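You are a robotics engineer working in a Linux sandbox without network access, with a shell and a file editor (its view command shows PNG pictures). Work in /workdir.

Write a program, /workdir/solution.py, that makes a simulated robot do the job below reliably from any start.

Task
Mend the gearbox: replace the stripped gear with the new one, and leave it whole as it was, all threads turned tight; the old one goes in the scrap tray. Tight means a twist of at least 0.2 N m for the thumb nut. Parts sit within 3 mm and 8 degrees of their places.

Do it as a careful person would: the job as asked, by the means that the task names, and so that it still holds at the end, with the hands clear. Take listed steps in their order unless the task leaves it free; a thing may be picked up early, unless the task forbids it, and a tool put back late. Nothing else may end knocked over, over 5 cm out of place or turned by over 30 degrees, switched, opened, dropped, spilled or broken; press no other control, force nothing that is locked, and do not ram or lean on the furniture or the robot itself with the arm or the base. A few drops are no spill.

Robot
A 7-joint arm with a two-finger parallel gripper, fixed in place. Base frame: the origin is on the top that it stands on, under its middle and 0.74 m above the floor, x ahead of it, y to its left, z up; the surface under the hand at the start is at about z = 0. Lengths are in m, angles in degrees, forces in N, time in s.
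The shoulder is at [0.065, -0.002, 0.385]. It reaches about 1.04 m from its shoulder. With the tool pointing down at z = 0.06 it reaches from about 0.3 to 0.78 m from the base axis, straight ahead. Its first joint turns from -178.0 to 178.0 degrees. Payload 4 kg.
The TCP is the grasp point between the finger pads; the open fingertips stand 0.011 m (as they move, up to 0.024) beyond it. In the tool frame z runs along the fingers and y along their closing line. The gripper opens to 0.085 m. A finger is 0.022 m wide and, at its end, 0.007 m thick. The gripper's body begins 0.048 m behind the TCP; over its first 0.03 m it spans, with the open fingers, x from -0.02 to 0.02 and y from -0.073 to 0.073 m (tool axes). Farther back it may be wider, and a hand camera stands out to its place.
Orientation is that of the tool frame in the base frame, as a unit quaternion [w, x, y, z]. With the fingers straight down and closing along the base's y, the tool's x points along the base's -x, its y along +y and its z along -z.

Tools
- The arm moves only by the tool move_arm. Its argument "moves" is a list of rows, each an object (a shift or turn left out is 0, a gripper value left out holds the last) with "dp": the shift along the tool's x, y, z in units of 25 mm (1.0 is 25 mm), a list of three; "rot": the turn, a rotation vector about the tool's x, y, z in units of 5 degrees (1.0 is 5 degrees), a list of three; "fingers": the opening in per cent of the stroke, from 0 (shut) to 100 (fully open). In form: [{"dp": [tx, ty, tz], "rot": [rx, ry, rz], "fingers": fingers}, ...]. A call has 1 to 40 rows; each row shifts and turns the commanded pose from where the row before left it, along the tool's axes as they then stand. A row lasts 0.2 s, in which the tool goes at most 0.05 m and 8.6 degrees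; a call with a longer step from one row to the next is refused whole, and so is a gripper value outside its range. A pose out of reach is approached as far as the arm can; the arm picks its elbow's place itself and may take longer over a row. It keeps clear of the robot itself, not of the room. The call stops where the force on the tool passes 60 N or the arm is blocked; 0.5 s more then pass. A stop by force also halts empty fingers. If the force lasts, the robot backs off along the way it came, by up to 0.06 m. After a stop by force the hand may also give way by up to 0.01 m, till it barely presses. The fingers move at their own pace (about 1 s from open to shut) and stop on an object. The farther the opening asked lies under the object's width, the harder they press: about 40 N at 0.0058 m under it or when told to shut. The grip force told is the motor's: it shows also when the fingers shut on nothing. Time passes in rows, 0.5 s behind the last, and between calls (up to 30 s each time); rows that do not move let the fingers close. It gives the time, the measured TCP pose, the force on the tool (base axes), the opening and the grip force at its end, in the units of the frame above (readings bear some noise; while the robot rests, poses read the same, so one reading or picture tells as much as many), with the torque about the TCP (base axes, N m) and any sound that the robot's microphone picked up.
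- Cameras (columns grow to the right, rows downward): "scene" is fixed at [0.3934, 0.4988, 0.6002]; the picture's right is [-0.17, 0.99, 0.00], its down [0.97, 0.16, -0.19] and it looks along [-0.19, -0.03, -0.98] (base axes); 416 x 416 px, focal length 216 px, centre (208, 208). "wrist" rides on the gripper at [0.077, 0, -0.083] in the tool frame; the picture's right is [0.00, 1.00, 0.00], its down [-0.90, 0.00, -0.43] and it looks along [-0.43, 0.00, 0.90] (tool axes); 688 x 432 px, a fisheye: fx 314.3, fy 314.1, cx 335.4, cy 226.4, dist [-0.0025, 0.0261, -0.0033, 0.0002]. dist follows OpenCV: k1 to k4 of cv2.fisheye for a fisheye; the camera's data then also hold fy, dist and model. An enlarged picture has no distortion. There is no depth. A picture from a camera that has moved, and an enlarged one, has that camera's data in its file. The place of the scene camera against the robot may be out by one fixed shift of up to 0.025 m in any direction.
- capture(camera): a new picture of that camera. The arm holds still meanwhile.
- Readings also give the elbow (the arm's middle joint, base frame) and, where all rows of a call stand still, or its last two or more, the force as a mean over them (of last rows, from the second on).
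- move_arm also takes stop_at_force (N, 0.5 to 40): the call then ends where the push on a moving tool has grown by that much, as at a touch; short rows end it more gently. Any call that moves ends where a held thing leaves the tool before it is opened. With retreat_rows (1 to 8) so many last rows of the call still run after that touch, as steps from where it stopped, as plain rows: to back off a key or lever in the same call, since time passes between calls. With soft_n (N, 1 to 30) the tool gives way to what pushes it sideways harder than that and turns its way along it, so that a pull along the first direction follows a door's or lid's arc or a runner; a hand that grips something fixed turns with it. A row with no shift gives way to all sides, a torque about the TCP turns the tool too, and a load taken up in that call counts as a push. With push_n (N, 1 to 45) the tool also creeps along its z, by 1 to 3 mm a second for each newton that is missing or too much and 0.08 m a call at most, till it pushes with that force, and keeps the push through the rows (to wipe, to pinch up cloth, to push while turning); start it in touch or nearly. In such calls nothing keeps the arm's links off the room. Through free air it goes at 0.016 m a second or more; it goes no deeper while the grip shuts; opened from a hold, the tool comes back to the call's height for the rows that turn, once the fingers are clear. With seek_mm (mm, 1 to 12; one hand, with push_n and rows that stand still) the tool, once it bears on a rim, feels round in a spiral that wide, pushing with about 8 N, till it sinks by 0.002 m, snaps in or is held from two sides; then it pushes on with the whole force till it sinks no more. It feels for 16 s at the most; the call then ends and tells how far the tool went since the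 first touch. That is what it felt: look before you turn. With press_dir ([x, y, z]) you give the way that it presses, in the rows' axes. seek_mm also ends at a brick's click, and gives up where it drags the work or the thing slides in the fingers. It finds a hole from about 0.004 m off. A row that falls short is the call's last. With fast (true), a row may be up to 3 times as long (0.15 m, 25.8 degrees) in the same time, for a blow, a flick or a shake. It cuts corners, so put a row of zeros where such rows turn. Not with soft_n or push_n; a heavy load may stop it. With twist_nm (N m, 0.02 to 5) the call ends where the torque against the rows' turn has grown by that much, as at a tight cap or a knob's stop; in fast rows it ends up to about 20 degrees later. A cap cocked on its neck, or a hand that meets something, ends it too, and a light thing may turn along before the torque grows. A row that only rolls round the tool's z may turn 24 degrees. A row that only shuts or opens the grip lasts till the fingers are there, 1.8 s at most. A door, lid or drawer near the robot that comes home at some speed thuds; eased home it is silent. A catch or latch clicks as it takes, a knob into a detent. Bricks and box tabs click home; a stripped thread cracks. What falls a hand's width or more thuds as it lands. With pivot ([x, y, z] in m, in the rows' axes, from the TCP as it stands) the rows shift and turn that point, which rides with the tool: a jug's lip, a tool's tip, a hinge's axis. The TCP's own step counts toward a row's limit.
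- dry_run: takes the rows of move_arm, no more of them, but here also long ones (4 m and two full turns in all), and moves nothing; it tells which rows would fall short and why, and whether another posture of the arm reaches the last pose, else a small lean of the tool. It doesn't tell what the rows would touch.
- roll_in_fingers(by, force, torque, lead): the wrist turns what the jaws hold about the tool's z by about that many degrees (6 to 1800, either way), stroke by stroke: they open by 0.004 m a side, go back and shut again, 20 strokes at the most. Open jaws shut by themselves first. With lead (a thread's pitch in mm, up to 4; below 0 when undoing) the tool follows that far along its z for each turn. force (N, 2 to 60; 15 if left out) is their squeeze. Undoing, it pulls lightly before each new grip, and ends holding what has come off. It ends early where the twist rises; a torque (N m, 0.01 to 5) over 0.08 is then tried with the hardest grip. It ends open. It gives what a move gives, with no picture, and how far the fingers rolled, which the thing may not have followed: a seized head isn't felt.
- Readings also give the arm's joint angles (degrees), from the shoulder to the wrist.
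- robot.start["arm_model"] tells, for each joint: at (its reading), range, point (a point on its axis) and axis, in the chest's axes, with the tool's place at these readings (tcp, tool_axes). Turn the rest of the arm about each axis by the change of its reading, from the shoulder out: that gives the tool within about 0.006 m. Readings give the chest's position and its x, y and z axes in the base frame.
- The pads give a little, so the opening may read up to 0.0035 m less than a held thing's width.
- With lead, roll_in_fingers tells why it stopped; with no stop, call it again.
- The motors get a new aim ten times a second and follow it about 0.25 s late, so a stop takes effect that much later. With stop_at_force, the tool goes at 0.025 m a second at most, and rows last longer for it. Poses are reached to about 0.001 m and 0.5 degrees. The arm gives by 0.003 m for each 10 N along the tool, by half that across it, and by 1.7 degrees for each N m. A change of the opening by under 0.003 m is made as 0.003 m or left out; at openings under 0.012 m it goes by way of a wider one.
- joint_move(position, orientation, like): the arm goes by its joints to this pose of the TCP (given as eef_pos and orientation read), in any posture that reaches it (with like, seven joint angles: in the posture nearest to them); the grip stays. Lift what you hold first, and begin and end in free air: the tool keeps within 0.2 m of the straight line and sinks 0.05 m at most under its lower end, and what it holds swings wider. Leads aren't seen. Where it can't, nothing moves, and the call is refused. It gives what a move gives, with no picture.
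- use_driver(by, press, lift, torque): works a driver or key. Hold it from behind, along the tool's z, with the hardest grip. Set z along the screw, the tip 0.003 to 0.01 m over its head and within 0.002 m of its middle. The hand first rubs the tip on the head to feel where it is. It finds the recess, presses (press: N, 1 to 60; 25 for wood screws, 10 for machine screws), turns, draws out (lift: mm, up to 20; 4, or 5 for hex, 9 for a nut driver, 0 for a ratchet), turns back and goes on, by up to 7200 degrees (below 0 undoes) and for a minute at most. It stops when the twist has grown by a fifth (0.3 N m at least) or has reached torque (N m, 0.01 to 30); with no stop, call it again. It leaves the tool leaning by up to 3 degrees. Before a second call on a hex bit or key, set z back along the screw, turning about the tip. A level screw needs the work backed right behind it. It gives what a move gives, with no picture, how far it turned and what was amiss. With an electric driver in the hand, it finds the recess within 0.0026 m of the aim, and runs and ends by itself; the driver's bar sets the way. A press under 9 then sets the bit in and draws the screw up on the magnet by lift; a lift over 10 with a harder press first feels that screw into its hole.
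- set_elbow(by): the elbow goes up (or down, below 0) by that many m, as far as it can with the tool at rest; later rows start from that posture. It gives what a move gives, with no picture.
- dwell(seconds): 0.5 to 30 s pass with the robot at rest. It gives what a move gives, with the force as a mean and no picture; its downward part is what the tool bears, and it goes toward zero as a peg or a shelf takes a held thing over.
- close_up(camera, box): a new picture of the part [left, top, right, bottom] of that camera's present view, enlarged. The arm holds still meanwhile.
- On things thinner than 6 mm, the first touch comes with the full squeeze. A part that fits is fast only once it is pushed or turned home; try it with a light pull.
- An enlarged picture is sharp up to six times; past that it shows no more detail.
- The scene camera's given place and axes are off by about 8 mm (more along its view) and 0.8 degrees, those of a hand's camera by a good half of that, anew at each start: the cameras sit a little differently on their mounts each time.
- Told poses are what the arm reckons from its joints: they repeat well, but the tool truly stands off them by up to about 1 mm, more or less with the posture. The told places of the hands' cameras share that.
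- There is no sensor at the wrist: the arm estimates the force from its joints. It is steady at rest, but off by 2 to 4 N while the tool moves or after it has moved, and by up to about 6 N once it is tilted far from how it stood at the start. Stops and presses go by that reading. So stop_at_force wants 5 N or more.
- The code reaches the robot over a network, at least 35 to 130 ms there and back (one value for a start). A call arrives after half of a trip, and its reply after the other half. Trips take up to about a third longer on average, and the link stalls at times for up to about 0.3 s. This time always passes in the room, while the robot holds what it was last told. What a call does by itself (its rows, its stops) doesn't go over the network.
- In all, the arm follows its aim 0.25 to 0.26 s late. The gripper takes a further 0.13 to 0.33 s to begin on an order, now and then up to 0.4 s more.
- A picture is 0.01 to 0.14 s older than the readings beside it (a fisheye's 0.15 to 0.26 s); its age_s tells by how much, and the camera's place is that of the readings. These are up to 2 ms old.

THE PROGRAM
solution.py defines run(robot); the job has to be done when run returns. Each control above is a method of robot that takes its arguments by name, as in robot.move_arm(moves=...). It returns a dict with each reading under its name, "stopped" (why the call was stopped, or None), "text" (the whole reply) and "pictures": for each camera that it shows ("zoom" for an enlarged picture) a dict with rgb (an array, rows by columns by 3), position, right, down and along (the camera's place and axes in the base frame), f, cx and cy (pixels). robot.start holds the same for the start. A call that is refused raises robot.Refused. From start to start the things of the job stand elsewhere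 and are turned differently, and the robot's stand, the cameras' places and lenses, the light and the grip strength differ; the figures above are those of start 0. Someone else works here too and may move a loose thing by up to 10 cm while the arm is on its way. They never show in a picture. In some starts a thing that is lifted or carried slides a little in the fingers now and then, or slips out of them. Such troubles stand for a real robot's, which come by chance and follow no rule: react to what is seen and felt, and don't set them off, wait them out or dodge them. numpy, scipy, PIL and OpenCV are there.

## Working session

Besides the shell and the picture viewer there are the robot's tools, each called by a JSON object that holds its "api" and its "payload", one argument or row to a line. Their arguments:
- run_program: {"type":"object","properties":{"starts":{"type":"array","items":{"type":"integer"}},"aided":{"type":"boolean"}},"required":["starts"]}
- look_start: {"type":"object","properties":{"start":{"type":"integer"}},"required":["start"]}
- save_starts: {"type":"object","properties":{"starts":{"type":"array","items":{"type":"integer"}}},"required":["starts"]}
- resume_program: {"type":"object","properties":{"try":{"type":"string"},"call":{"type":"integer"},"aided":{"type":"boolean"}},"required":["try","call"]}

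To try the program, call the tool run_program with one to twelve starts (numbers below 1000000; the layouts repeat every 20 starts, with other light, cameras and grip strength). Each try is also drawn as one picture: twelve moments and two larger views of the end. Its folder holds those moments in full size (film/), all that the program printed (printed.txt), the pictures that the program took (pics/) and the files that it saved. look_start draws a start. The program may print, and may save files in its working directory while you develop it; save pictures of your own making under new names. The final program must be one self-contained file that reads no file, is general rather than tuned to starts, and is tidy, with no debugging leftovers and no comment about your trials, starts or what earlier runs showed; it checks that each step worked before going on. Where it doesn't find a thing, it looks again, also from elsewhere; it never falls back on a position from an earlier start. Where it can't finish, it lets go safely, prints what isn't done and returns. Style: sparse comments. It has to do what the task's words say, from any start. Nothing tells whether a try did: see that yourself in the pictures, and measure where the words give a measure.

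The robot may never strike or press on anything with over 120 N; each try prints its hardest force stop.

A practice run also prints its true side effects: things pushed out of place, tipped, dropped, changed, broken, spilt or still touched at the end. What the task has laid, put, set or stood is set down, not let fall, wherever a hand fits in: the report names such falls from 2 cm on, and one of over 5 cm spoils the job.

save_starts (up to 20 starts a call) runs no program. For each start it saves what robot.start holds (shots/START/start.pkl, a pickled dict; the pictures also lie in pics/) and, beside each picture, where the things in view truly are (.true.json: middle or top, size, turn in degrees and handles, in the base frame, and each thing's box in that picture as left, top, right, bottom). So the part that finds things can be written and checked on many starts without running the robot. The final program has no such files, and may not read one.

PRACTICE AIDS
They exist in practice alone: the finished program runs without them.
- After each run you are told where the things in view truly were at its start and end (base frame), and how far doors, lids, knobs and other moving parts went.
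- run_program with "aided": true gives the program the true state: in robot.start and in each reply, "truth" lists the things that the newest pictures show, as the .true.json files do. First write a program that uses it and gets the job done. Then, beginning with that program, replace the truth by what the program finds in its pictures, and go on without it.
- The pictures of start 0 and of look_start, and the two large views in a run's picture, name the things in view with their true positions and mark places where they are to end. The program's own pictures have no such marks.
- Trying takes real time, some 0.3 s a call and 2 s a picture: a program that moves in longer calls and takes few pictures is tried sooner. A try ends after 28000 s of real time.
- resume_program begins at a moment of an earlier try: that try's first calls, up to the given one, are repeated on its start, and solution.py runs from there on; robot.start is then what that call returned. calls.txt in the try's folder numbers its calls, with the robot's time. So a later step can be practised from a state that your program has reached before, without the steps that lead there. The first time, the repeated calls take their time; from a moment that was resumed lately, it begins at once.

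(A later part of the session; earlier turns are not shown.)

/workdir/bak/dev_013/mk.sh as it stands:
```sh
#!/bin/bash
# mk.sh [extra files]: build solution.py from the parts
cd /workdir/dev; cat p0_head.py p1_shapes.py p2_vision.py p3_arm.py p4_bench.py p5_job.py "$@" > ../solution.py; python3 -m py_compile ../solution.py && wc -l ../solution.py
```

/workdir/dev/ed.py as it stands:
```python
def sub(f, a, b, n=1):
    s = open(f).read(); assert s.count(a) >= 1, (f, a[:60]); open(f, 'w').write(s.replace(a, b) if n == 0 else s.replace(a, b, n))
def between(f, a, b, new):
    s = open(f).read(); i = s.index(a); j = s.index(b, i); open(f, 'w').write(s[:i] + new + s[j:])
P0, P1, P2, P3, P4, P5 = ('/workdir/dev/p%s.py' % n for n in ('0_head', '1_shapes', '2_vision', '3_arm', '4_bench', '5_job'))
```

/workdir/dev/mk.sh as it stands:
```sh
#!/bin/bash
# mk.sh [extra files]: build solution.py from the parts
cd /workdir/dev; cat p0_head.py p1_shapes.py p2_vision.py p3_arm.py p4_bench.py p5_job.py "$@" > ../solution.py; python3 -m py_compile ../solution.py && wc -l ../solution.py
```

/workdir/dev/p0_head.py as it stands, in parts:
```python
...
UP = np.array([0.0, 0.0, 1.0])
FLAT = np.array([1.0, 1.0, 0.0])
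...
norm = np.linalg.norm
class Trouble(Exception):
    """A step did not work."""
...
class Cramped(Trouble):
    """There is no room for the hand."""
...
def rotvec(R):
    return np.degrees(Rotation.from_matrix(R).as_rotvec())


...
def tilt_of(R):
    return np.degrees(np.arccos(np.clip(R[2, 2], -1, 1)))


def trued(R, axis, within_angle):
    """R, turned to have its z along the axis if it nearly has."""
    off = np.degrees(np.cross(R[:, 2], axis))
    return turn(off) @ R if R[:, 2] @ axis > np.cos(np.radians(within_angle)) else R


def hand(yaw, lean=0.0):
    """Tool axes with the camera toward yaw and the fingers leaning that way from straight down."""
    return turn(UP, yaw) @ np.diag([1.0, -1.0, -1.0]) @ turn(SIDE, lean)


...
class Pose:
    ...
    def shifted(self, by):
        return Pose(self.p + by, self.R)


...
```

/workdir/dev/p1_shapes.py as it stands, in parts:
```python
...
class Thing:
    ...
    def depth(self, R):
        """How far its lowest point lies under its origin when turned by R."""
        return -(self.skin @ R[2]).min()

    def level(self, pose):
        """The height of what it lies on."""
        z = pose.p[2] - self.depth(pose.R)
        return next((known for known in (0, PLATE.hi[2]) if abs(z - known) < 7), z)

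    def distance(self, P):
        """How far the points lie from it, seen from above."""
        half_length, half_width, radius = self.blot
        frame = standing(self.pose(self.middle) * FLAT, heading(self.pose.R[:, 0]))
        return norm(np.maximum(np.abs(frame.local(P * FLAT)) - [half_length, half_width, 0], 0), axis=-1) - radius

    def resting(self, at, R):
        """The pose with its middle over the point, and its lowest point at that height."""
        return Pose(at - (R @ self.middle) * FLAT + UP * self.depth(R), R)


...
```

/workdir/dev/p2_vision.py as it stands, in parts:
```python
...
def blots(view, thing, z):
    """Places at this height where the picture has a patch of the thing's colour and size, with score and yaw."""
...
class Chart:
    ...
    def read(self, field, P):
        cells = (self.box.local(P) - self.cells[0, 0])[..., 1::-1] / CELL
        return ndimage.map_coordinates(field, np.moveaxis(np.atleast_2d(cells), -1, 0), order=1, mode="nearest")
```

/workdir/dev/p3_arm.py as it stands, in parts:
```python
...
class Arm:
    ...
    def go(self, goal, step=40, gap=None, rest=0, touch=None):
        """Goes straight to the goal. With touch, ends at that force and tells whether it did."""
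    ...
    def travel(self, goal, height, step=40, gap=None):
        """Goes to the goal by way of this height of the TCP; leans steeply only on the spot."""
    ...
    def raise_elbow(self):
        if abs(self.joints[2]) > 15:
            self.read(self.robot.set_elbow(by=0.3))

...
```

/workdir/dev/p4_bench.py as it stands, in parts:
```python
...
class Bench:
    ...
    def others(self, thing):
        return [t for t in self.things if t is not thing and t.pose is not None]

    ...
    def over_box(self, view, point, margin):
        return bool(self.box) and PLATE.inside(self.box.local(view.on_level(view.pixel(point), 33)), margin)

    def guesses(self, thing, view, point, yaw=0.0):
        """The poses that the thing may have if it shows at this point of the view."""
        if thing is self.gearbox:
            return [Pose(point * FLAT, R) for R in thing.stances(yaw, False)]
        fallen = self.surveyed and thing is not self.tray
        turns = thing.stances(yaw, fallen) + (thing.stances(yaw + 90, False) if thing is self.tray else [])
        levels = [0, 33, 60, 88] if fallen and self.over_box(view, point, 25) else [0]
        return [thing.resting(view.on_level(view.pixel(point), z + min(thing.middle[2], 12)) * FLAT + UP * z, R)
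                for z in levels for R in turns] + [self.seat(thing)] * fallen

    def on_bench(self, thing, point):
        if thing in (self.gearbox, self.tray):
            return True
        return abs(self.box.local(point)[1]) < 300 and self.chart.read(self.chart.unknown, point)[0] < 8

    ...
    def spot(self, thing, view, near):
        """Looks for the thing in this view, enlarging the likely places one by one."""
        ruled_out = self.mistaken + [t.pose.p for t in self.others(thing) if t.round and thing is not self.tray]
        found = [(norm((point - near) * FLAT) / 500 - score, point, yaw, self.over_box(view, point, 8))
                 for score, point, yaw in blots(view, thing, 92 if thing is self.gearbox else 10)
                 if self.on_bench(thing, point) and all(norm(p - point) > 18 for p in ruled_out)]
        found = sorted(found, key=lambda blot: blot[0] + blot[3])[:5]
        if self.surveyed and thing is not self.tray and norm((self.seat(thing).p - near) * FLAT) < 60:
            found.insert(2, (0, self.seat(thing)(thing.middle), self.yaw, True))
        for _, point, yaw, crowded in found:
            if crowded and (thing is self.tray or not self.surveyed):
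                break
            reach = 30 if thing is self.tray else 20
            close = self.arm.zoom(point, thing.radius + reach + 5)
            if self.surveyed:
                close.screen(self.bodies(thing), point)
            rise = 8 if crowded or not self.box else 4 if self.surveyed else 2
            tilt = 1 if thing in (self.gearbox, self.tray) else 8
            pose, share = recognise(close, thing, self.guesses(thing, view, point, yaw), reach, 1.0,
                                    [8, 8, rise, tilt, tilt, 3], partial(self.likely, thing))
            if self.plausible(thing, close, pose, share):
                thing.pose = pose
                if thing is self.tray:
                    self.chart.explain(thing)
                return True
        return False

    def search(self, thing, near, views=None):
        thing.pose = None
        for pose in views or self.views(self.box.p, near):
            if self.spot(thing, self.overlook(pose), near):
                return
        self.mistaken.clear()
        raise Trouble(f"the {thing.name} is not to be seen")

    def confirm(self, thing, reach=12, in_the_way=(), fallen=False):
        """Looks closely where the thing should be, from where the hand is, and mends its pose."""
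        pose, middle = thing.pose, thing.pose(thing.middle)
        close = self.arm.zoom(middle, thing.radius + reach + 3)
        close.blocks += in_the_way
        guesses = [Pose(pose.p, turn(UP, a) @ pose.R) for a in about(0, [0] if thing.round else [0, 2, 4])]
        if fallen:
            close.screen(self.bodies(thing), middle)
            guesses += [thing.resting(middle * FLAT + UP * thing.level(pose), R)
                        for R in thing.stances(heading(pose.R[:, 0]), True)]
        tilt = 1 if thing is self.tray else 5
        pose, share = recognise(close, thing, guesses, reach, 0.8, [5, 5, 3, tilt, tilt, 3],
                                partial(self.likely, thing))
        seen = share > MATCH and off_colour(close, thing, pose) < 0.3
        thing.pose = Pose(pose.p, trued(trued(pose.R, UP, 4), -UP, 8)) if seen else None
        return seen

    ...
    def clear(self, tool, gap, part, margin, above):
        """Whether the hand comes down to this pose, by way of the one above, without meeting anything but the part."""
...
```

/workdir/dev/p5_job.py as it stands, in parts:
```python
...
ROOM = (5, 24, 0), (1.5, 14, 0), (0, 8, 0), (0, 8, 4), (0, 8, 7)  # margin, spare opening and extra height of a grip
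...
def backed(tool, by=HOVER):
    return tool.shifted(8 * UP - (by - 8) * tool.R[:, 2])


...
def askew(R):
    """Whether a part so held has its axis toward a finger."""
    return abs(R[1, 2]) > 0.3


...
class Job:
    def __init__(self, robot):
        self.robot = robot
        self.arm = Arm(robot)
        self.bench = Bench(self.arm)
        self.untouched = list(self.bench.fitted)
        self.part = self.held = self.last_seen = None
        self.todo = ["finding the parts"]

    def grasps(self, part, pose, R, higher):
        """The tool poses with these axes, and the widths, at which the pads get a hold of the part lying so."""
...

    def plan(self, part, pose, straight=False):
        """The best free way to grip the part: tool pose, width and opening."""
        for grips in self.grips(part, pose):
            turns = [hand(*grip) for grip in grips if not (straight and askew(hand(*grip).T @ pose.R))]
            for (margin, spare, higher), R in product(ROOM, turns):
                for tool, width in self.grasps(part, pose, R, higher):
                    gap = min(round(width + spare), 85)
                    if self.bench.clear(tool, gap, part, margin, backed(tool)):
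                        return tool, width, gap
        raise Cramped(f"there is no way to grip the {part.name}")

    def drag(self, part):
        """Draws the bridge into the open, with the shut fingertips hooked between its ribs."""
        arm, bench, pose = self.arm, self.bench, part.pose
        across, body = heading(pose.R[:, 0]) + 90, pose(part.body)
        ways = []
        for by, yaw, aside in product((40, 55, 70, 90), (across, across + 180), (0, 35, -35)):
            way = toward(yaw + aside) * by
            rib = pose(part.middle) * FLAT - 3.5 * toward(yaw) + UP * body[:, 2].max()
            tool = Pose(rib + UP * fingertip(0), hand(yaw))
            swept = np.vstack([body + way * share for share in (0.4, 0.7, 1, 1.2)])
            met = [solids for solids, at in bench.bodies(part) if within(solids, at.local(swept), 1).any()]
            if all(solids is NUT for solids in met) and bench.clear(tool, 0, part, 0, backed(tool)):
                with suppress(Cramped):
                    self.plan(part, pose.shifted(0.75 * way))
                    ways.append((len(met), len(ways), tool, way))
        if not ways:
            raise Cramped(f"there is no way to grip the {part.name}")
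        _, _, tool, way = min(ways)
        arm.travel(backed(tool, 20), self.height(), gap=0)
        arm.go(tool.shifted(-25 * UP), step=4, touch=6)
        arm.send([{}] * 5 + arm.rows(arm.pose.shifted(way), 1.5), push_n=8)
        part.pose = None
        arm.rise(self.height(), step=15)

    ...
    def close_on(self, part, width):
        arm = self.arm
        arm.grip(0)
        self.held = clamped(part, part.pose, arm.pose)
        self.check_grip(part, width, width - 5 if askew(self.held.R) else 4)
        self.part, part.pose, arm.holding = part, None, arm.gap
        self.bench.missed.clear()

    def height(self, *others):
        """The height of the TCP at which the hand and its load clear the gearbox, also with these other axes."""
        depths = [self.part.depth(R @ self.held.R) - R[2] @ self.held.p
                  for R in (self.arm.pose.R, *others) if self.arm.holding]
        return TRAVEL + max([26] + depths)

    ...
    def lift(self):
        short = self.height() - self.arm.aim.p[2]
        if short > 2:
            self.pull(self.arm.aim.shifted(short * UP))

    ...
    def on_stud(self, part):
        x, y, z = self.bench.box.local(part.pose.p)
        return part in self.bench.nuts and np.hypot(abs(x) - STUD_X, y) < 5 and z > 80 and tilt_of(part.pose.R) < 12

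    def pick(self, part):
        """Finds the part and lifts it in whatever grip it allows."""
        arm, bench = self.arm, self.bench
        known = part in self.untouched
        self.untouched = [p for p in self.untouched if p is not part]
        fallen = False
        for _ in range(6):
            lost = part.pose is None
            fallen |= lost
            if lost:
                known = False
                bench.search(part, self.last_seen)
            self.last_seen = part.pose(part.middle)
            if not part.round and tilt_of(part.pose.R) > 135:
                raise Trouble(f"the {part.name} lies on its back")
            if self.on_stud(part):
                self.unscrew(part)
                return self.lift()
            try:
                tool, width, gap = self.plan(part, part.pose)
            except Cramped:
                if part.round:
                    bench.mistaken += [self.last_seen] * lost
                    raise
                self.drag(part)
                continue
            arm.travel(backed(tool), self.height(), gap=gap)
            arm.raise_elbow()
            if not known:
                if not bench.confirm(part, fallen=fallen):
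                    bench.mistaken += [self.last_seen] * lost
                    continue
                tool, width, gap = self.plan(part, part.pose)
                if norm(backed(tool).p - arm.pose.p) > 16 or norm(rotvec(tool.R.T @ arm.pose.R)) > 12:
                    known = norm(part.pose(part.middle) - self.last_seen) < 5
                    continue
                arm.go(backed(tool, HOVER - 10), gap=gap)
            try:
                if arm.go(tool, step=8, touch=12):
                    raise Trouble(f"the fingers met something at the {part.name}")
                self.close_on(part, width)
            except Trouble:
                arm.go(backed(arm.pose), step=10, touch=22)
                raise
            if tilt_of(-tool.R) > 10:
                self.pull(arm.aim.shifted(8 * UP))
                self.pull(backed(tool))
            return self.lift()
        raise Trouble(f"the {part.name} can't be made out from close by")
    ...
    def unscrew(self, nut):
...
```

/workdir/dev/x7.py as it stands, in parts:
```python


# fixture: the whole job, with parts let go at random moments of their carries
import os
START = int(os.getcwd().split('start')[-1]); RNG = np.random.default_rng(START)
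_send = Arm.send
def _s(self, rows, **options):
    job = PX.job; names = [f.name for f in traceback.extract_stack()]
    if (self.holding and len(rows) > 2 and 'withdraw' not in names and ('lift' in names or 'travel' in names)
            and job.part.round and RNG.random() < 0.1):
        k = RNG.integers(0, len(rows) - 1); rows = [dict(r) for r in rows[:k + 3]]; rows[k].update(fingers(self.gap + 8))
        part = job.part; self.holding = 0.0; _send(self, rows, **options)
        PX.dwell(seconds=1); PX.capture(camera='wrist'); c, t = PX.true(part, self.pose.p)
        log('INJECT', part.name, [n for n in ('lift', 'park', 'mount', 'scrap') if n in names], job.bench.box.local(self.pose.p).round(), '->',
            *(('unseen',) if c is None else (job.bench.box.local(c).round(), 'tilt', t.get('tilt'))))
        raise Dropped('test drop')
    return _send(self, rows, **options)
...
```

```bash
cd /workdir && cat > /tmp/e.py <<'E'
exec(open('/workdir/dev/ed.py').read())
between(P5,'    def plan(','    def drag(','''    def free_grips(self, part, pose, straight):
        for grips in self.grips(part, pose):
            turns = [hand(*grip) for grip in grips if not (straight and askew(hand(*grip).T @ pose.R))]
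            for (margin, spare, higher), R in product(ROOM, turns):
                for tool, width in self.grasps(part, pose, R, higher):
                    gap = min(round(width + spare), 85)
                    if self.bench.clear(tool, gap, part, margin, backed(tool)):
                        yield tool, width, gap

    def plan(self, part, pose, straight=False):
        """The best free way to grip the part, unlike those that met something: tool pose, width and opening."""
        first = None
        for grip in self.free_grips(part, pose, straight):
            if not any(norm(grip[0].p - t.p) < 15 and norm(rotvec(grip[0].R.T @ t.R)) < 35 for t in self.blocked):
                return grip
            first = first or grip
        if not first:
            raise Cramped(f"there is no way to grip the {part.name}")
        return first

''')
between(P5,'        fallen = False\n        for _ in range(6):','            try:\n                if arm.go(tool, step=8, touch=12)','''        fallen = False
        for _ in range(9):
            lost = part.pose is None
            if lost:
                known, fallen = False, True
                bench.search(part, self.last_seen)
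            self.last_seen = part.pose(part.middle)
            if not part.round and tilt_of(part.pose.R) > 135:
                raise Trouble(f"the {part.name} lies on its back")
            if self.on_stud(part):
                self.unscrew(part)
                return self.lift()
            try:
                tool, width, gap = self.plan(part, part.pose)
            except Cramped:
                if part.round:
                    bench.mistaken += [self.last_seen] * lost
                    raise
                self.drag(part)
                continue
            arm.travel(backed(tool), self.height(), gap=gap)
            arm.raise_elbow()
            if not known:
                if bench.confirm(part, fallen=fallen):
                    known = norm(part.pose(part.middle) - self.last_seen) < 8
                else:
                    bench.mistaken += [self.last_seen] * lost
                continue
''')
sub(P5,'''touch=12):
                    raise Trouble(f"the fingers met''','''touch=12):
                    self.blocked.append(tool)
                    raise Trouble(f"the fingers met''')
sub(P5,'''        self.bench.missed.clear()
''','''        self.blocked, self.bench.missed = [], []
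''')
sub(P5,'''        self.todo = ["finding the parts"]
''','''        self.blocked = []
        self.todo = ["finding the parts"]
''')
sub(P1,'''    def distance(self, P):
        """How far the points lie from it''','''    def raised(self, pose):
        """The pose, lifted out of what it lies on if it was seen too low."""
        return pose.shifted(UP * max(0, self.level(pose) - pose.p[2] + self.depth(pose.R)))

    def distance(self, P):
        """How far the points lie from it''')
between(P4,'        levels = [0, 33, 60, 88]','        return [thing.resting(view.on_level','''        levels = [0, 33, 60, 88] if fallen and self.over_box(view, point, 25) else [0]
        levels += [t.pose(t.skin)[:, 2].max() for t in self.others(thing)
                   if fallen and t.pose.p[2] < 25 and t.distance(point) < 0]
''')
between(P4,'        ruled_out = self.mistaken','        if self.surveyed and thing is not self.tray and norm','''        found = [(norm((point - near) * FLAT) / 500 - score, point, yaw, self.over_box(view, point, 8))
                 for score, point, yaw in blots(view, thing, 92 if thing is self.gearbox else 10)
                 if self.on_bench(thing, point) and all(norm(p - point) > 18 for p in self.mistaken)]
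        found = sorted(found, key=lambda blot: blot[0] + blot[3] + 0.7 * self.covered(thing, blot[1]))[:5]
''')
sub(P4,'''    def guesses(self, thing, view''','''    def covered(self, thing, point):
        return thing is not self.tray and any(t.distance(point) < 5 for t in self.others(thing))

    def guesses(self, thing, view''')
sub(P4,'reach = 30 if thing is self.tray else 20','reach = 30 if thing in (self.tray, self.black) else 20')
sub(P4,'''                thing.pose = pose
                if thing is self.tray:''','''                thing.pose = thing.raised(pose)
                if thing is self.tray:''')
sub(P4,'thing.pose = Pose(pose.p, trued(trued(pose.R, UP, 4), -UP, 8)) if seen else None','thing.pose = thing.raised(Pose(pose.p, trued(trued(pose.R, UP, 4), -UP, 8))) if seen else None')
E
python3 /tmp/e.py; dev/mk.sh; sed -n '/    def spot(/,/    def search/p' dev/p4_bench.py
```

```text
1506 ../solution.py
    def spot(self, thing, view, near):
        """Looks for the thing in this view, enlarging the likely places one by one."""
        found = [(norm((point - near) * FLAT) / 500 - score, point, yaw, self.over_box(view, point, 8))
                 for score, point, yaw in blots(view, thing, 92 if thing is self.gearbox else 10)
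                 if self.on_bench(thing, point) and all(norm(p - point) > 18 for p in self.mistaken)]
        found = sorted(found, key=lambda blot: blot[0] + blot[3] + 0.7 * self.covered(thing, blot[1]))[:5]
        if self.surveyed and thing is not self.tray and norm((self.seat(thing).p - near) * FLAT) < 60:
            found.insert(2, (0, self.seat(thing)(thing.middle), self.yaw, True))
        for _, point, yaw, crowded in found:
            if crowded and (thing is self.tray or not self.surveyed):
                break
            reach = 30 if thing in (self.tray, self.black) else 20
            close = self.arm.zoom(point, thing.radius + reach + 5)
            if self.surveyed:
                close.screen(self.bodies(thing), point)
            rise = 8 if crowded or not self.box else 4 if self.surveyed else 2
            tilt = 1 if thing in (self.gearbox, self.tray) else 8
            pose, share = recognise(close, thing, self.guesses(thing, view, point, yaw), reach, 1.0,
                                    [8, 8, rise, tilt, tilt, 3], partial(self.likely, thing))
            if self.plausible(thing, close, pose, share):
                thing.pose = thing.raised(pose)
                if thing is self.tray:
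                    self.chart.explain(thing)
                return True
        return False

    def search(self, thing, near, views=None):
```

```bash
cd /workdir && cat > /tmp/e.py <<'E'
exec(open('/workdir/dev/ed.py').read())
sub(P4,'''not self.surveyed):
                break
''','''not self.surveyed):
                continue
''')
sub(P4,'all(norm(p - point) > 18 for p in self.mistaken)','all(norm((p - point) * FLAT) > 15 for p in self.mistaken)')
E
python3 /tmp/e.py; time python3 dev/t26.py 2; dev/mk.sh h.py x6.py x7.py
```

```text
Counter({1: 25, 2: 24, 3: 1}) time [0.11 0.38 1.61]
1618 ../solution.py
real	0m23.211s
user	0m41.964s
sys	0m2.731s
```

{"api": "run_program", "payload": {
  "starts": [40,42,116,117,118,119,120,121,122,123],
  "aided": true
}}

```text
start 40: the program ran to its end; ended at 471 s after 232 calls; force stops 0; side effects: none; picture: runs/024_start40/film.png
truly, at the start (base frame, m): new gear middle [0.114, 0.255, 0.025], turned 3.0 degrees; black gear middle [0.301, 0.335, 0.064], turned -135.0 degrees; blue gear middle [0.273, 0.307, 0.061], turned -132.0 degrees; encoder disc middle [0.273, 0.307, 0.077], turned -135.0 degrees; bearing bridge middle [0.301, 0.335, 0.093], turned -135.0 degrees; thumb nut middle [0.362, 0.396, 0.097], turned -135.0 degrees; thumb nut middle [0.24, 0.274, 0.097], turned -135.0 degrees; stripped gear middle [0.33, 0.363, 0.059], turned -135.0 degrees; scrap top [0.528, 0.491, 0.004], turned -135.0 degrees
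truly, at the end (base frame, m): new gear middle [0.114, 0.255, 0.025], turned 3.0 degrees; black gear middle [0.301, 0.335, 0.064], turned -132.0 degrees; blue gear middle [0.273, 0.307, 0.061], turned -132.0 degrees; encoder disc middle [0.273, 0.307, 0.077], turned -135.0 degrees; bearing bridge middle [0.153, 0.492, 0.008], turned -144.0 degrees; thumb nut middle [0.387, 0.477, 0.009], turned -129.0 degrees; thumb nut middle [0.176, 0.383, 0.009], turned -90.0 degrees; stripped gear middle [0.33, 0.364, 0.059], turned -135.0 degrees; scrap top [0.528, 0.491, 0.004], turned -135.0 degrees; leaflet middle [0.552, 0.123, 0.133], turned -137.0 degrees
bridge: it slipped out of the fingers
bridge: the bridge lies on its back
bridge: the bridge lies on its back
bridge: the bridge lies on its back
bridge: the bridge lies on its back
FAIL the bridge can't be managed
The gearbox is mended.

start 42: the program ran to its end; ended at 604 s after 269 calls; force stops 0; side effects: none; picture: runs/024_start42/film.png
truly, at the start (base frame, m): new gear middle [0.404, 0.149, 0.025], turned 106.0 degrees; black gear middle [0.372, 0.264, 0.064], turned -135.0 degrees; blue gear middle [0.344, 0.236, 0.061], turned -132.0 degrees; encoder disc middle [0.344, 0.236, 0.077], turned -135.0 degrees; bearing bridge middle [0.372, 0.264, 0.093], turned -135.0 degrees; thumb nut middle [0.433, 0.325, 0.097], turned -135.0 degrees; thumb nut middle [0.311, 0.204, 0.097], turned -135.0 degrees; stripped gear middle [0.4, 0.293, 0.059], turned -135.0 degrees; scrap top [0.598, 0.42, 0.004], turned -135.0 degrees; leaflet middle [0.537, 0.046, 0.133], turned -136.0 degrees; notebook middle [0.298, -0.269, 0.007], turned -49.0 degrees
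truly, at the end (base frame, m): new gear middle [0.404, 0.149, 0.025], turned 106.0 degrees; black gear middle [0.372, 0.264, 0.064], turned -134.0 degrees; blue gear middle [0.344, 0.236, 0.061], turned -132.0 degrees; encoder disc middle [0.344, 0.236, 0.077], turned -141.0 degrees; bearing bridge middle [0.371, 0.448, 0.008], turned -135.0 degrees; thumb nut middle [0.457, 0.406, 0.009], turned -117.0 degrees; thumb nut middle [0.263, 0.363, 0.011], turned -91.0 degrees; stripped gear middle [0.4, 0.292, 0.059], turned -135.0 degrees; scrap top [0.598, 0.42, 0.004], turned -135.0 degrees; scrap tray middle [0.598, 0.42, 0.014], turned -135.0 degrees
bridge: the fingers met something at the bridge
bridge: the place for the bridge isn't free
The gearbox is mended.

start 116: the program ran to its end; ended at 1183 s after 582 calls; force stops 0; side effects: none; picture: runs/024_start116/film.png
truly, at the start (base frame, m): new gear middle [0.039, -0.545, 0.025], turned -143.0 degrees; black gear middle [0.126, -0.5, 0.064], turned -90.0 degrees; blue gear middle [0.126, -0.54, 0.061], turned -87.0 degrees; encoder disc middle [0.126, -0.54, 0.077], turned -90.0 degrees; bearing bridge middle [0.126, -0.5, 0.093], turned -90.0 degrees; thumb nut middle [0.126, -0.414, 0.097], turned -90.0 degrees; thumb nut middle [0.126, -0.586, 0.097], turned -90.0 degrees; stripped gear middle [0.126, -0.46, 0.059], turned -90.0 degrees; scrap top [0.176, -0.23, 0.004], turned -90.0 degrees
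truly, at the end (base frame, m): new gear middle [0.126, -0.46, 0.059], turned -143.0 degrees; black gear middle [0.126, -0.5, 0.064], turned -82.0 degrees; blue gear middle [0.126, -0.54, 0.061], turned -83.0 degrees; encoder disc middle [0.126, -0.54, 0.077], turned -90.0 degrees; bearing bridge middle [0.126, -0.5, 0.092], turned -90.0 degrees; thumb nut middle [0.126, -0.414, 0.097], turned -153.0 degrees; thumb nut middle [0.126, -0.586, 0.097], turned -170.0 degrees; stripped gear middle [0.174, -0.229, 0.029], turned -76.0 degrees; scrap top [0.176, -0.23, 0.004], turned -90.0 degrees; leaflet middle [0.416, -0.385, 0.133], turned -101.0 degrees
blue gear: test drop
black gear: it slipped out of the fingers
stripped gear: test drop
stripped gear: test drop
thumb nut: it slipped out of the fingers
thumb nut: it slipped out of the fingers
thumb nut: test drop
thumb nut: the place for the thumb nut isn't free
thumb nut: it slipped out of the fingers
thumb nut: test drop
thumb nut: there is no way to grip the thumb nut
thumb nut: the thumb nut is not to be seen
thumb nut: there is no way to grip the thumb nut
thumb nut: test drop
The gearbox is mended.

start 117: the program ran to its end; ended at 1233 s after 561 calls; force stops 0; side effects: none; picture: runs/024_start117/film.png
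truly, at the start (base frame, m): new gear middle [0.114, -0.75, 0.025], turned 17.0 degrees; black gear middle [0.126, -0.5, 0.064], turned -90.0 degrees; blue gear middle [0.126, -0.54, 0.061], turned -87.0 degrees; encoder disc middle [0.126, -0.54, 0.077], turned -90.0 degrees; bearing bridge middle [0.126, -0.5, 0.093], turned -90.0 degrees; thumb nut middle [0.126, -0.414, 0.097], turned -90.0 degrees; thumb nut middle [0.126, -0.586, 0.097], turned -90.0 degrees; stripped gear middle [0.126, -0.46, 0.059], turned -90.0 degrees; scrap top [0.176, -0.23, 0.004], turned -90.0 degrees
truly, at the end (base frame, m): new gear middle [0.126, -0.46, 0.059], turned -23.0 degrees; black gear middle [0.126, -0.5, 0.064], turned -88.0 degrees; blue gear middle [0.126, -0.54, 0.061], turned -81.0 degrees; encoder disc middle [0.126, -0.54, 0.077], turned -86.0 degrees; bearing bridge middle [0.127, -0.5, 0.092], turned -90.0 degrees; thumb nut middle [0.126, -0.414, 0.097], turned -95.0 degrees; thumb nut middle [0.126, -0.586, 0.097], turned -172.0 degrees; stripped gear middle [0.164, -0.234, 0.029], turned -173.0 degrees; scrap top [0.164, -0.234, 0.004], turned -89.0 degrees; leaflet middle [0.391, -0.522, 0.133], turned -90.0 degrees
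blue gear: test drop
black gear: test drop
stripped gear: test drop
stripped gear: test drop
stripped gear: test drop
stripped gear: test drop
stripped gear: test drop
new gear: test drop
new gear: test drop
new gear: test drop
The gearbox is mended.

start 118: the program ran to its end; ended at 1103 s after 566 calls; force stops 0; side effects: none; picture: runs/024_start118/film.png
truly, at the start (base frame, m): new gear middle [0.345, -0.183, 0.025], turned 28.0 degrees; black gear middle [0.45, -0.076, 0.064], turned -180.0 degrees; blue gear middle [0.41, -0.076, 0.061], turned -177.0 degrees; encoder disc middle [0.41, -0.076, 0.077], turned 180.0 degrees; bearing bridge middle [0.45, -0.076, 0.093], turned 180.0 degrees; thumb nut middle [0.536, -0.076, 0.097], turned 180.0 degrees; thumb nut middle [0.364, -0.076, 0.097], turned 180.0 degrees; stripped gear middle [0.49, -0.076, 0.059], turned 180.0 degrees; scrap top [0.72, -0.126, 0.004], turned 180.0 degrees; scrap tray middle [0.72, -0.126, 0.014], turned 180.0 degrees
truly, at the end (base frame, m): new gear middle [0.49, -0.076, 0.059], turned 157.0 degrees; black gear middle [0.45, -0.076, 0.064], turned -176.0 degrees; blue gear middle [0.41, -0.076, 0.061], turned -177.0 degrees; encoder disc middle [0.41, -0.076, 0.077], turned -179.0 degrees; bearing bridge middle [0.45, -0.076, 0.093], turned -180.0 degrees; thumb nut middle [0.536, -0.076, 0.097], turned 168.0 degrees; thumb nut middle [0.242, 0.089, 0.009], turned 178.0 degrees; stripped gear middle [0.72, -0.127, 0.029], turned 179.0 degrees; scrap top [0.72, -0.126, 0.004], turned 180.0 degrees
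thumb nut: test drop
thumb nut: test drop
stripped gear: test drop
stripped gear: test drop
new gear: test drop
new gear: test drop
thumb nut: test drop
thumb nut: the arm didn't get there: out of reach
thumb nut: the arm didn't get there: out of reach
thumb nut: the arm didn't get there: out of reach
thumb nut: the arm didn't get there: out of reach
Stopped: the thumb nut can't be managed.
Not done: fitting the thumb nut; checking the scrap tray.

start 119: the program ran to its end; ended at 615 s after 300 calls; force stops 0; side effects: none; picture: runs/024_start119/film.png
truly, at the start (base frame, m): new gear middle [0.06, -0.797, 0.025], turned 46.0 degrees; black gear middle [0.126, -0.5, 0.064], turned -90.0 degrees; blue gear middle [0.126, -0.54, 0.061], turned -87.0 degrees; encoder disc middle [0.126, -0.54, 0.077], turned -90.0 degrees; bearing bridge middle [0.126, -0.5, 0.093], turned -90.0 degrees; thumb nut middle [0.126, -0.414, 0.097], turned -90.0 degrees; thumb nut middle [0.126, -0.586, 0.097], turned -90.0 degrees; stripped gear middle [0.126, -0.46, 0.059], turned -90.0 degrees; scrap top [0.176, -0.23, 0.004], turned -90.0 degrees
truly, at the end (base frame, m): new gear middle [0.06, -0.797, 0.025], turned 46.0 degrees; black gear middle [0.126, -0.5, 0.064], turned -90.0 degrees; blue gear middle [0.126, -0.54, 0.061], turned -87.0 degrees; encoder disc middle [0.126, -0.54, 0.077], turned -90.0 degrees; bearing bridge middle [0.126, -0.5, 0.093], turned -90.0 degrees; thumb nut middle [0.026, -0.399, 0.009], turned -85.0 degrees; thumb nut middle [-0.056, -0.672, 0.009], turned -174.0 degrees; stripped gear middle [0.126, -0.46, 0.059], turned -90.0 degrees; scrap top [0.176, -0.23, 0.004], turned -90.0 degrees
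thumb nut: test drop
thumb nut: test drop
thumb nut: the place for the thumb nut isn't free
thumb nut: the place for the thumb nut isn't free
thumb nut: test drop
thumb nut: test drop
thumb nut: test drop
thumb nut: the arm didn't get there: out of reach
thumb nut: the arm didn't get there: out of reach
thumb nut: the arm didn't get there: out of reach
thumb nut: the arm didn't get there: out of reach
Stopped: the thumb nut can't be managed.
Not done: taking off the thumb nut; taking off the bridge; taking off the encoder disc; taking off the blue gear; taking off the black gear; scrapping the stripped gear; fitting the new gear; fitting the black gear; fitting the blue gear; fitting the encoder disc; fitting the bridge; fitting the thumb nut; fitting the thumb nut; checking the scrap tray.

start 120: the program ran to its end; ended at 1004 s after 458 calls; force stops 0; side effects: none; picture: runs/024_start120/film.png
truly, at the start (base frame, m): new gear middle [0.114, 0.255, 0.025], turned 3.0 degrees; black gear middle [0.301, 0.335, 0.064], turned -135.0 degrees; blue gear middle [0.273, 0.307, 0.061], turned -132.0 degrees; encoder disc middle [0.273, 0.307, 0.077], turned -135.0 degrees; bearing bridge middle [0.301, 0.335, 0.093], turned -135.0 degrees; thumb nut middle [0.362, 0.396, 0.097], turned -135.0 degrees; thumb nut middle [0.24, 0.274, 0.097], turned -135.0 degrees; stripped gear middle [0.33, 0.363, 0.059], turned -135.0 degrees; scrap top [0.528, 0.491, 0.004], turned -135.0 degrees
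truly, at the end (base frame, m): new gear middle [0.33, 0.363, 0.059], turned 5.0 degrees; black gear middle [0.302, 0.335, 0.064], turned 173.0 degrees; blue gear middle [0.273, 0.307, 0.061], turned -131.0 degrees; encoder disc middle [0.273, 0.307, 0.077], turned -140.0 degrees; bearing bridge middle [0.301, 0.336, 0.092], turned -135.0 degrees; thumb nut middle [0.362, 0.396, 0.097], turned -102.0 degrees; thumb nut middle [0.24, 0.274, 0.097], turned -124.0 degrees; stripped gear middle [0.528, 0.49, 0.029], turned -136.0 degrees; scrap top [0.528, 0.491, 0.004], turned -135.0 degrees; leaflet middle [0.552, 0.123, 0.133], turned -137.0 degrees
thumb nut: test drop
encoder disc: test drop
blue gear: test drop
black gear: test drop
The gearbox is mended.

start 121: the program ran to its end; ended at 1256 s after 588 calls; force stops 0; side effects: none; picture: runs/024_start121/film.png
truly, at the start (base frame, m): new gear middle [0.352, -0.15, 0.025], turned 95.0 degrees; black gear middle [0.45, -0.076, 0.064], turned -180.0 degrees; blue gear middle [0.41, -0.076, 0.061], turned -177.0 degrees; encoder disc middle [0.41, -0.076, 0.077], turned 180.0 degrees; bearing bridge middle [0.45, -0.076, 0.093], turned 180.0 degrees; thumb nut middle [0.536, -0.076, 0.097], turned 180.0 degrees; thumb nut middle [0.364, -0.076, 0.097], turned 180.0 degrees; stripped gear middle [0.49, -0.076, 0.059], turned 180.0 degrees; scrap top [0.72, -0.126, 0.004], turned 180.0 degrees; leaflet middle [0.553, -0.307, 0.133], turned -180.0 degrees
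truly, at the end (base frame, m): new gear middle [0.49, -0.076, 0.059], turned 35.0 degrees; black gear middle [0.45, -0.076, 0.064], turned 23.0 degrees; blue gear middle [0.41, -0.076, 0.061], turned 109.0 degrees; encoder disc middle [0.41, -0.076, 0.077], turned -168.0 degrees; bearing bridge middle [0.45, -0.076, 0.092], turned 180.0 degrees; thumb nut middle [0.536, -0.076, 0.097], turned 16.0 degrees; thumb nut middle [0.364, -0.076, 0.097], turned 171.0 degrees; stripped gear middle [0.721, -0.126, 0.029], turned 179.0 degrees; scrap top [0.72, -0.126, 0.004], turned 180.0 degrees; leaflet middle [0.553, -0.307, 0.133], turned -180.0 degrees; scrap tray middle [0.72, -0.126, 0.014], turned 180.0 degrees
encoder disc: test drop
encoder disc: test drop
black gear: test drop
black gear: test drop
blue gear: test drop
encoder disc: test drop
encoder disc: test drop
encoder disc: test drop
thumb nut: test drop
The gearbox is mended.

start 122: the program ran to its end; ended at 1121 s after 519 calls; force stops 0; side effects: none; picture: runs/024_start122/film.png
truly, at the start (base frame, m): new gear middle [0.404, 0.149, 0.025], turned 106.0 degrees; black gear middle [0.372, 0.264, 0.064], turned -135.0 degrees; blue gear middle [0.344, 0.236, 0.061], turned -132.0 degrees; encoder disc middle [0.344, 0.236, 0.077], turned -135.0 degrees; bearing bridge middle [0.372, 0.264, 0.093], turned -135.0 degrees; thumb nut middle [0.433, 0.325, 0.097], turned -135.0 degrees; thumb nut middle [0.311, 0.204, 0.097], turned -135.0 degrees; stripped gear middle [0.4, 0.293, 0.059], turned -135.0 degrees; scrap top [0.598, 0.42, 0.004], turned -135.0 degrees
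truly, at the end (base frame, m): new gear middle [0.4, 0.293, 0.059], turned 107.0 degrees; black gear middle [0.372, 0.264, 0.064], turned -135.0 degrees; blue gear middle [0.344, 0.236, 0.061], turned 68.0 degrees; encoder disc middle [0.344, 0.236, 0.077], turned -135.0 degrees; bearing bridge middle [0.373, 0.264, 0.092], turned -135.0 degrees; thumb nut middle [0.433, 0.325, 0.097], turned 4.0 degrees; thumb nut middle [0.311, 0.204, 0.097], turned 142.0 degrees; stripped gear middle [0.598, 0.42, 0.029], turned -135.0 degrees; scrap top [0.598, 0.42, 0.004], turned -135.0 degrees; leaflet middle [0.537, 0.046, 0.133], turned -136.0 degrees; scrap tray middle [0.598, 0.42, 0.014], turned -135.0 degrees
thumb nut: test drop
thumb nut: test drop
blue gear: test drop
blue gear: test drop
new gear: test drop
encoder disc: test drop
thumb nut: the fingers missed the thumb nut
The gearbox is mended.

start 123: the program ran to its end; ended at 920 s after 457 calls; force stops 0; side effects: fg scrap was pushed out of place; picture: runs/024_start123/film.png
truly, at the start (base frame, m): new gear middle [0.292, -0.745, 0.025], turned -80.0 degrees; black gear middle [0.126, -0.5, 0.064], turned -90.0 degrees; blue gear middle [0.126, -0.54, 0.061], turned -87.0 degrees; encoder disc middle [0.126, -0.54, 0.077], turned -90.0 degrees; bearing bridge middle [0.126, -0.5, 0.093], turned -90.0 degrees; thumb nut middle [0.126, -0.414, 0.097], turned -90.0 degrees; thumb nut middle [0.126, -0.586, 0.097], turned -90.0 degrees; stripped gear middle [0.126, -0.46, 0.059], turned -90.0 degrees; scrap top [0.176, -0.23, 0.004], turned -90.0 degrees; leaflet middle [0.403, -0.416, 0.133], turned -82.0 degrees; scrap tray middle [0.176, -0.23, 0.014], turned -90.0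 degrees
truly, at the end (base frame, m): new gear middle [0.126, -0.46, 0.059], turned -22.0 degrees; black gear middle [0.016, -0.281, 0.017], turned 159.0 degrees; blue gear middle [-0.033, -0.391, 0.009], turned -87.0 degrees; encoder disc middle [0.166, -0.671, 0.007], turned -90.0 degrees; bearing bridge middle [0.006, -0.54, 0.008], turned -90.0 degrees; thumb nut middle [0.026, -0.401, 0.009], turned 15.0 degrees; thumb nut middle [0.086, -0.661, 0.009], turned 137.0 degrees; stripped gear middle [0.112, -0.259, 0.029], turned -160.0 degrees; scrap top [0.099, -0.3, 0.004], turned -138.0 degrees; scrap tray middle [0.099, -0.3, 0.014], turned -138.0 degrees; leaflet middle [0.403, -0.416, 0.133], turned -82.0 degrees
thumb nut: test drop
black gear: test drop
black gear: test drop
black gear: it slipped out of the fingers
black gear: the fingers missed the black gear
black gear: the fingers met something at the black gear
black gear: the fingers missed the black gear
black gear: the fingers missed the black gear
black gear: the fingers missed the black gear
Stopped: the black gear can't be managed.
Not done: fitting the black gear; fitting the blue gear; fitting the encoder disc; fitting the bridge; fitting the thumb nut; fitting the thumb nut; checking the scrap tray.
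```

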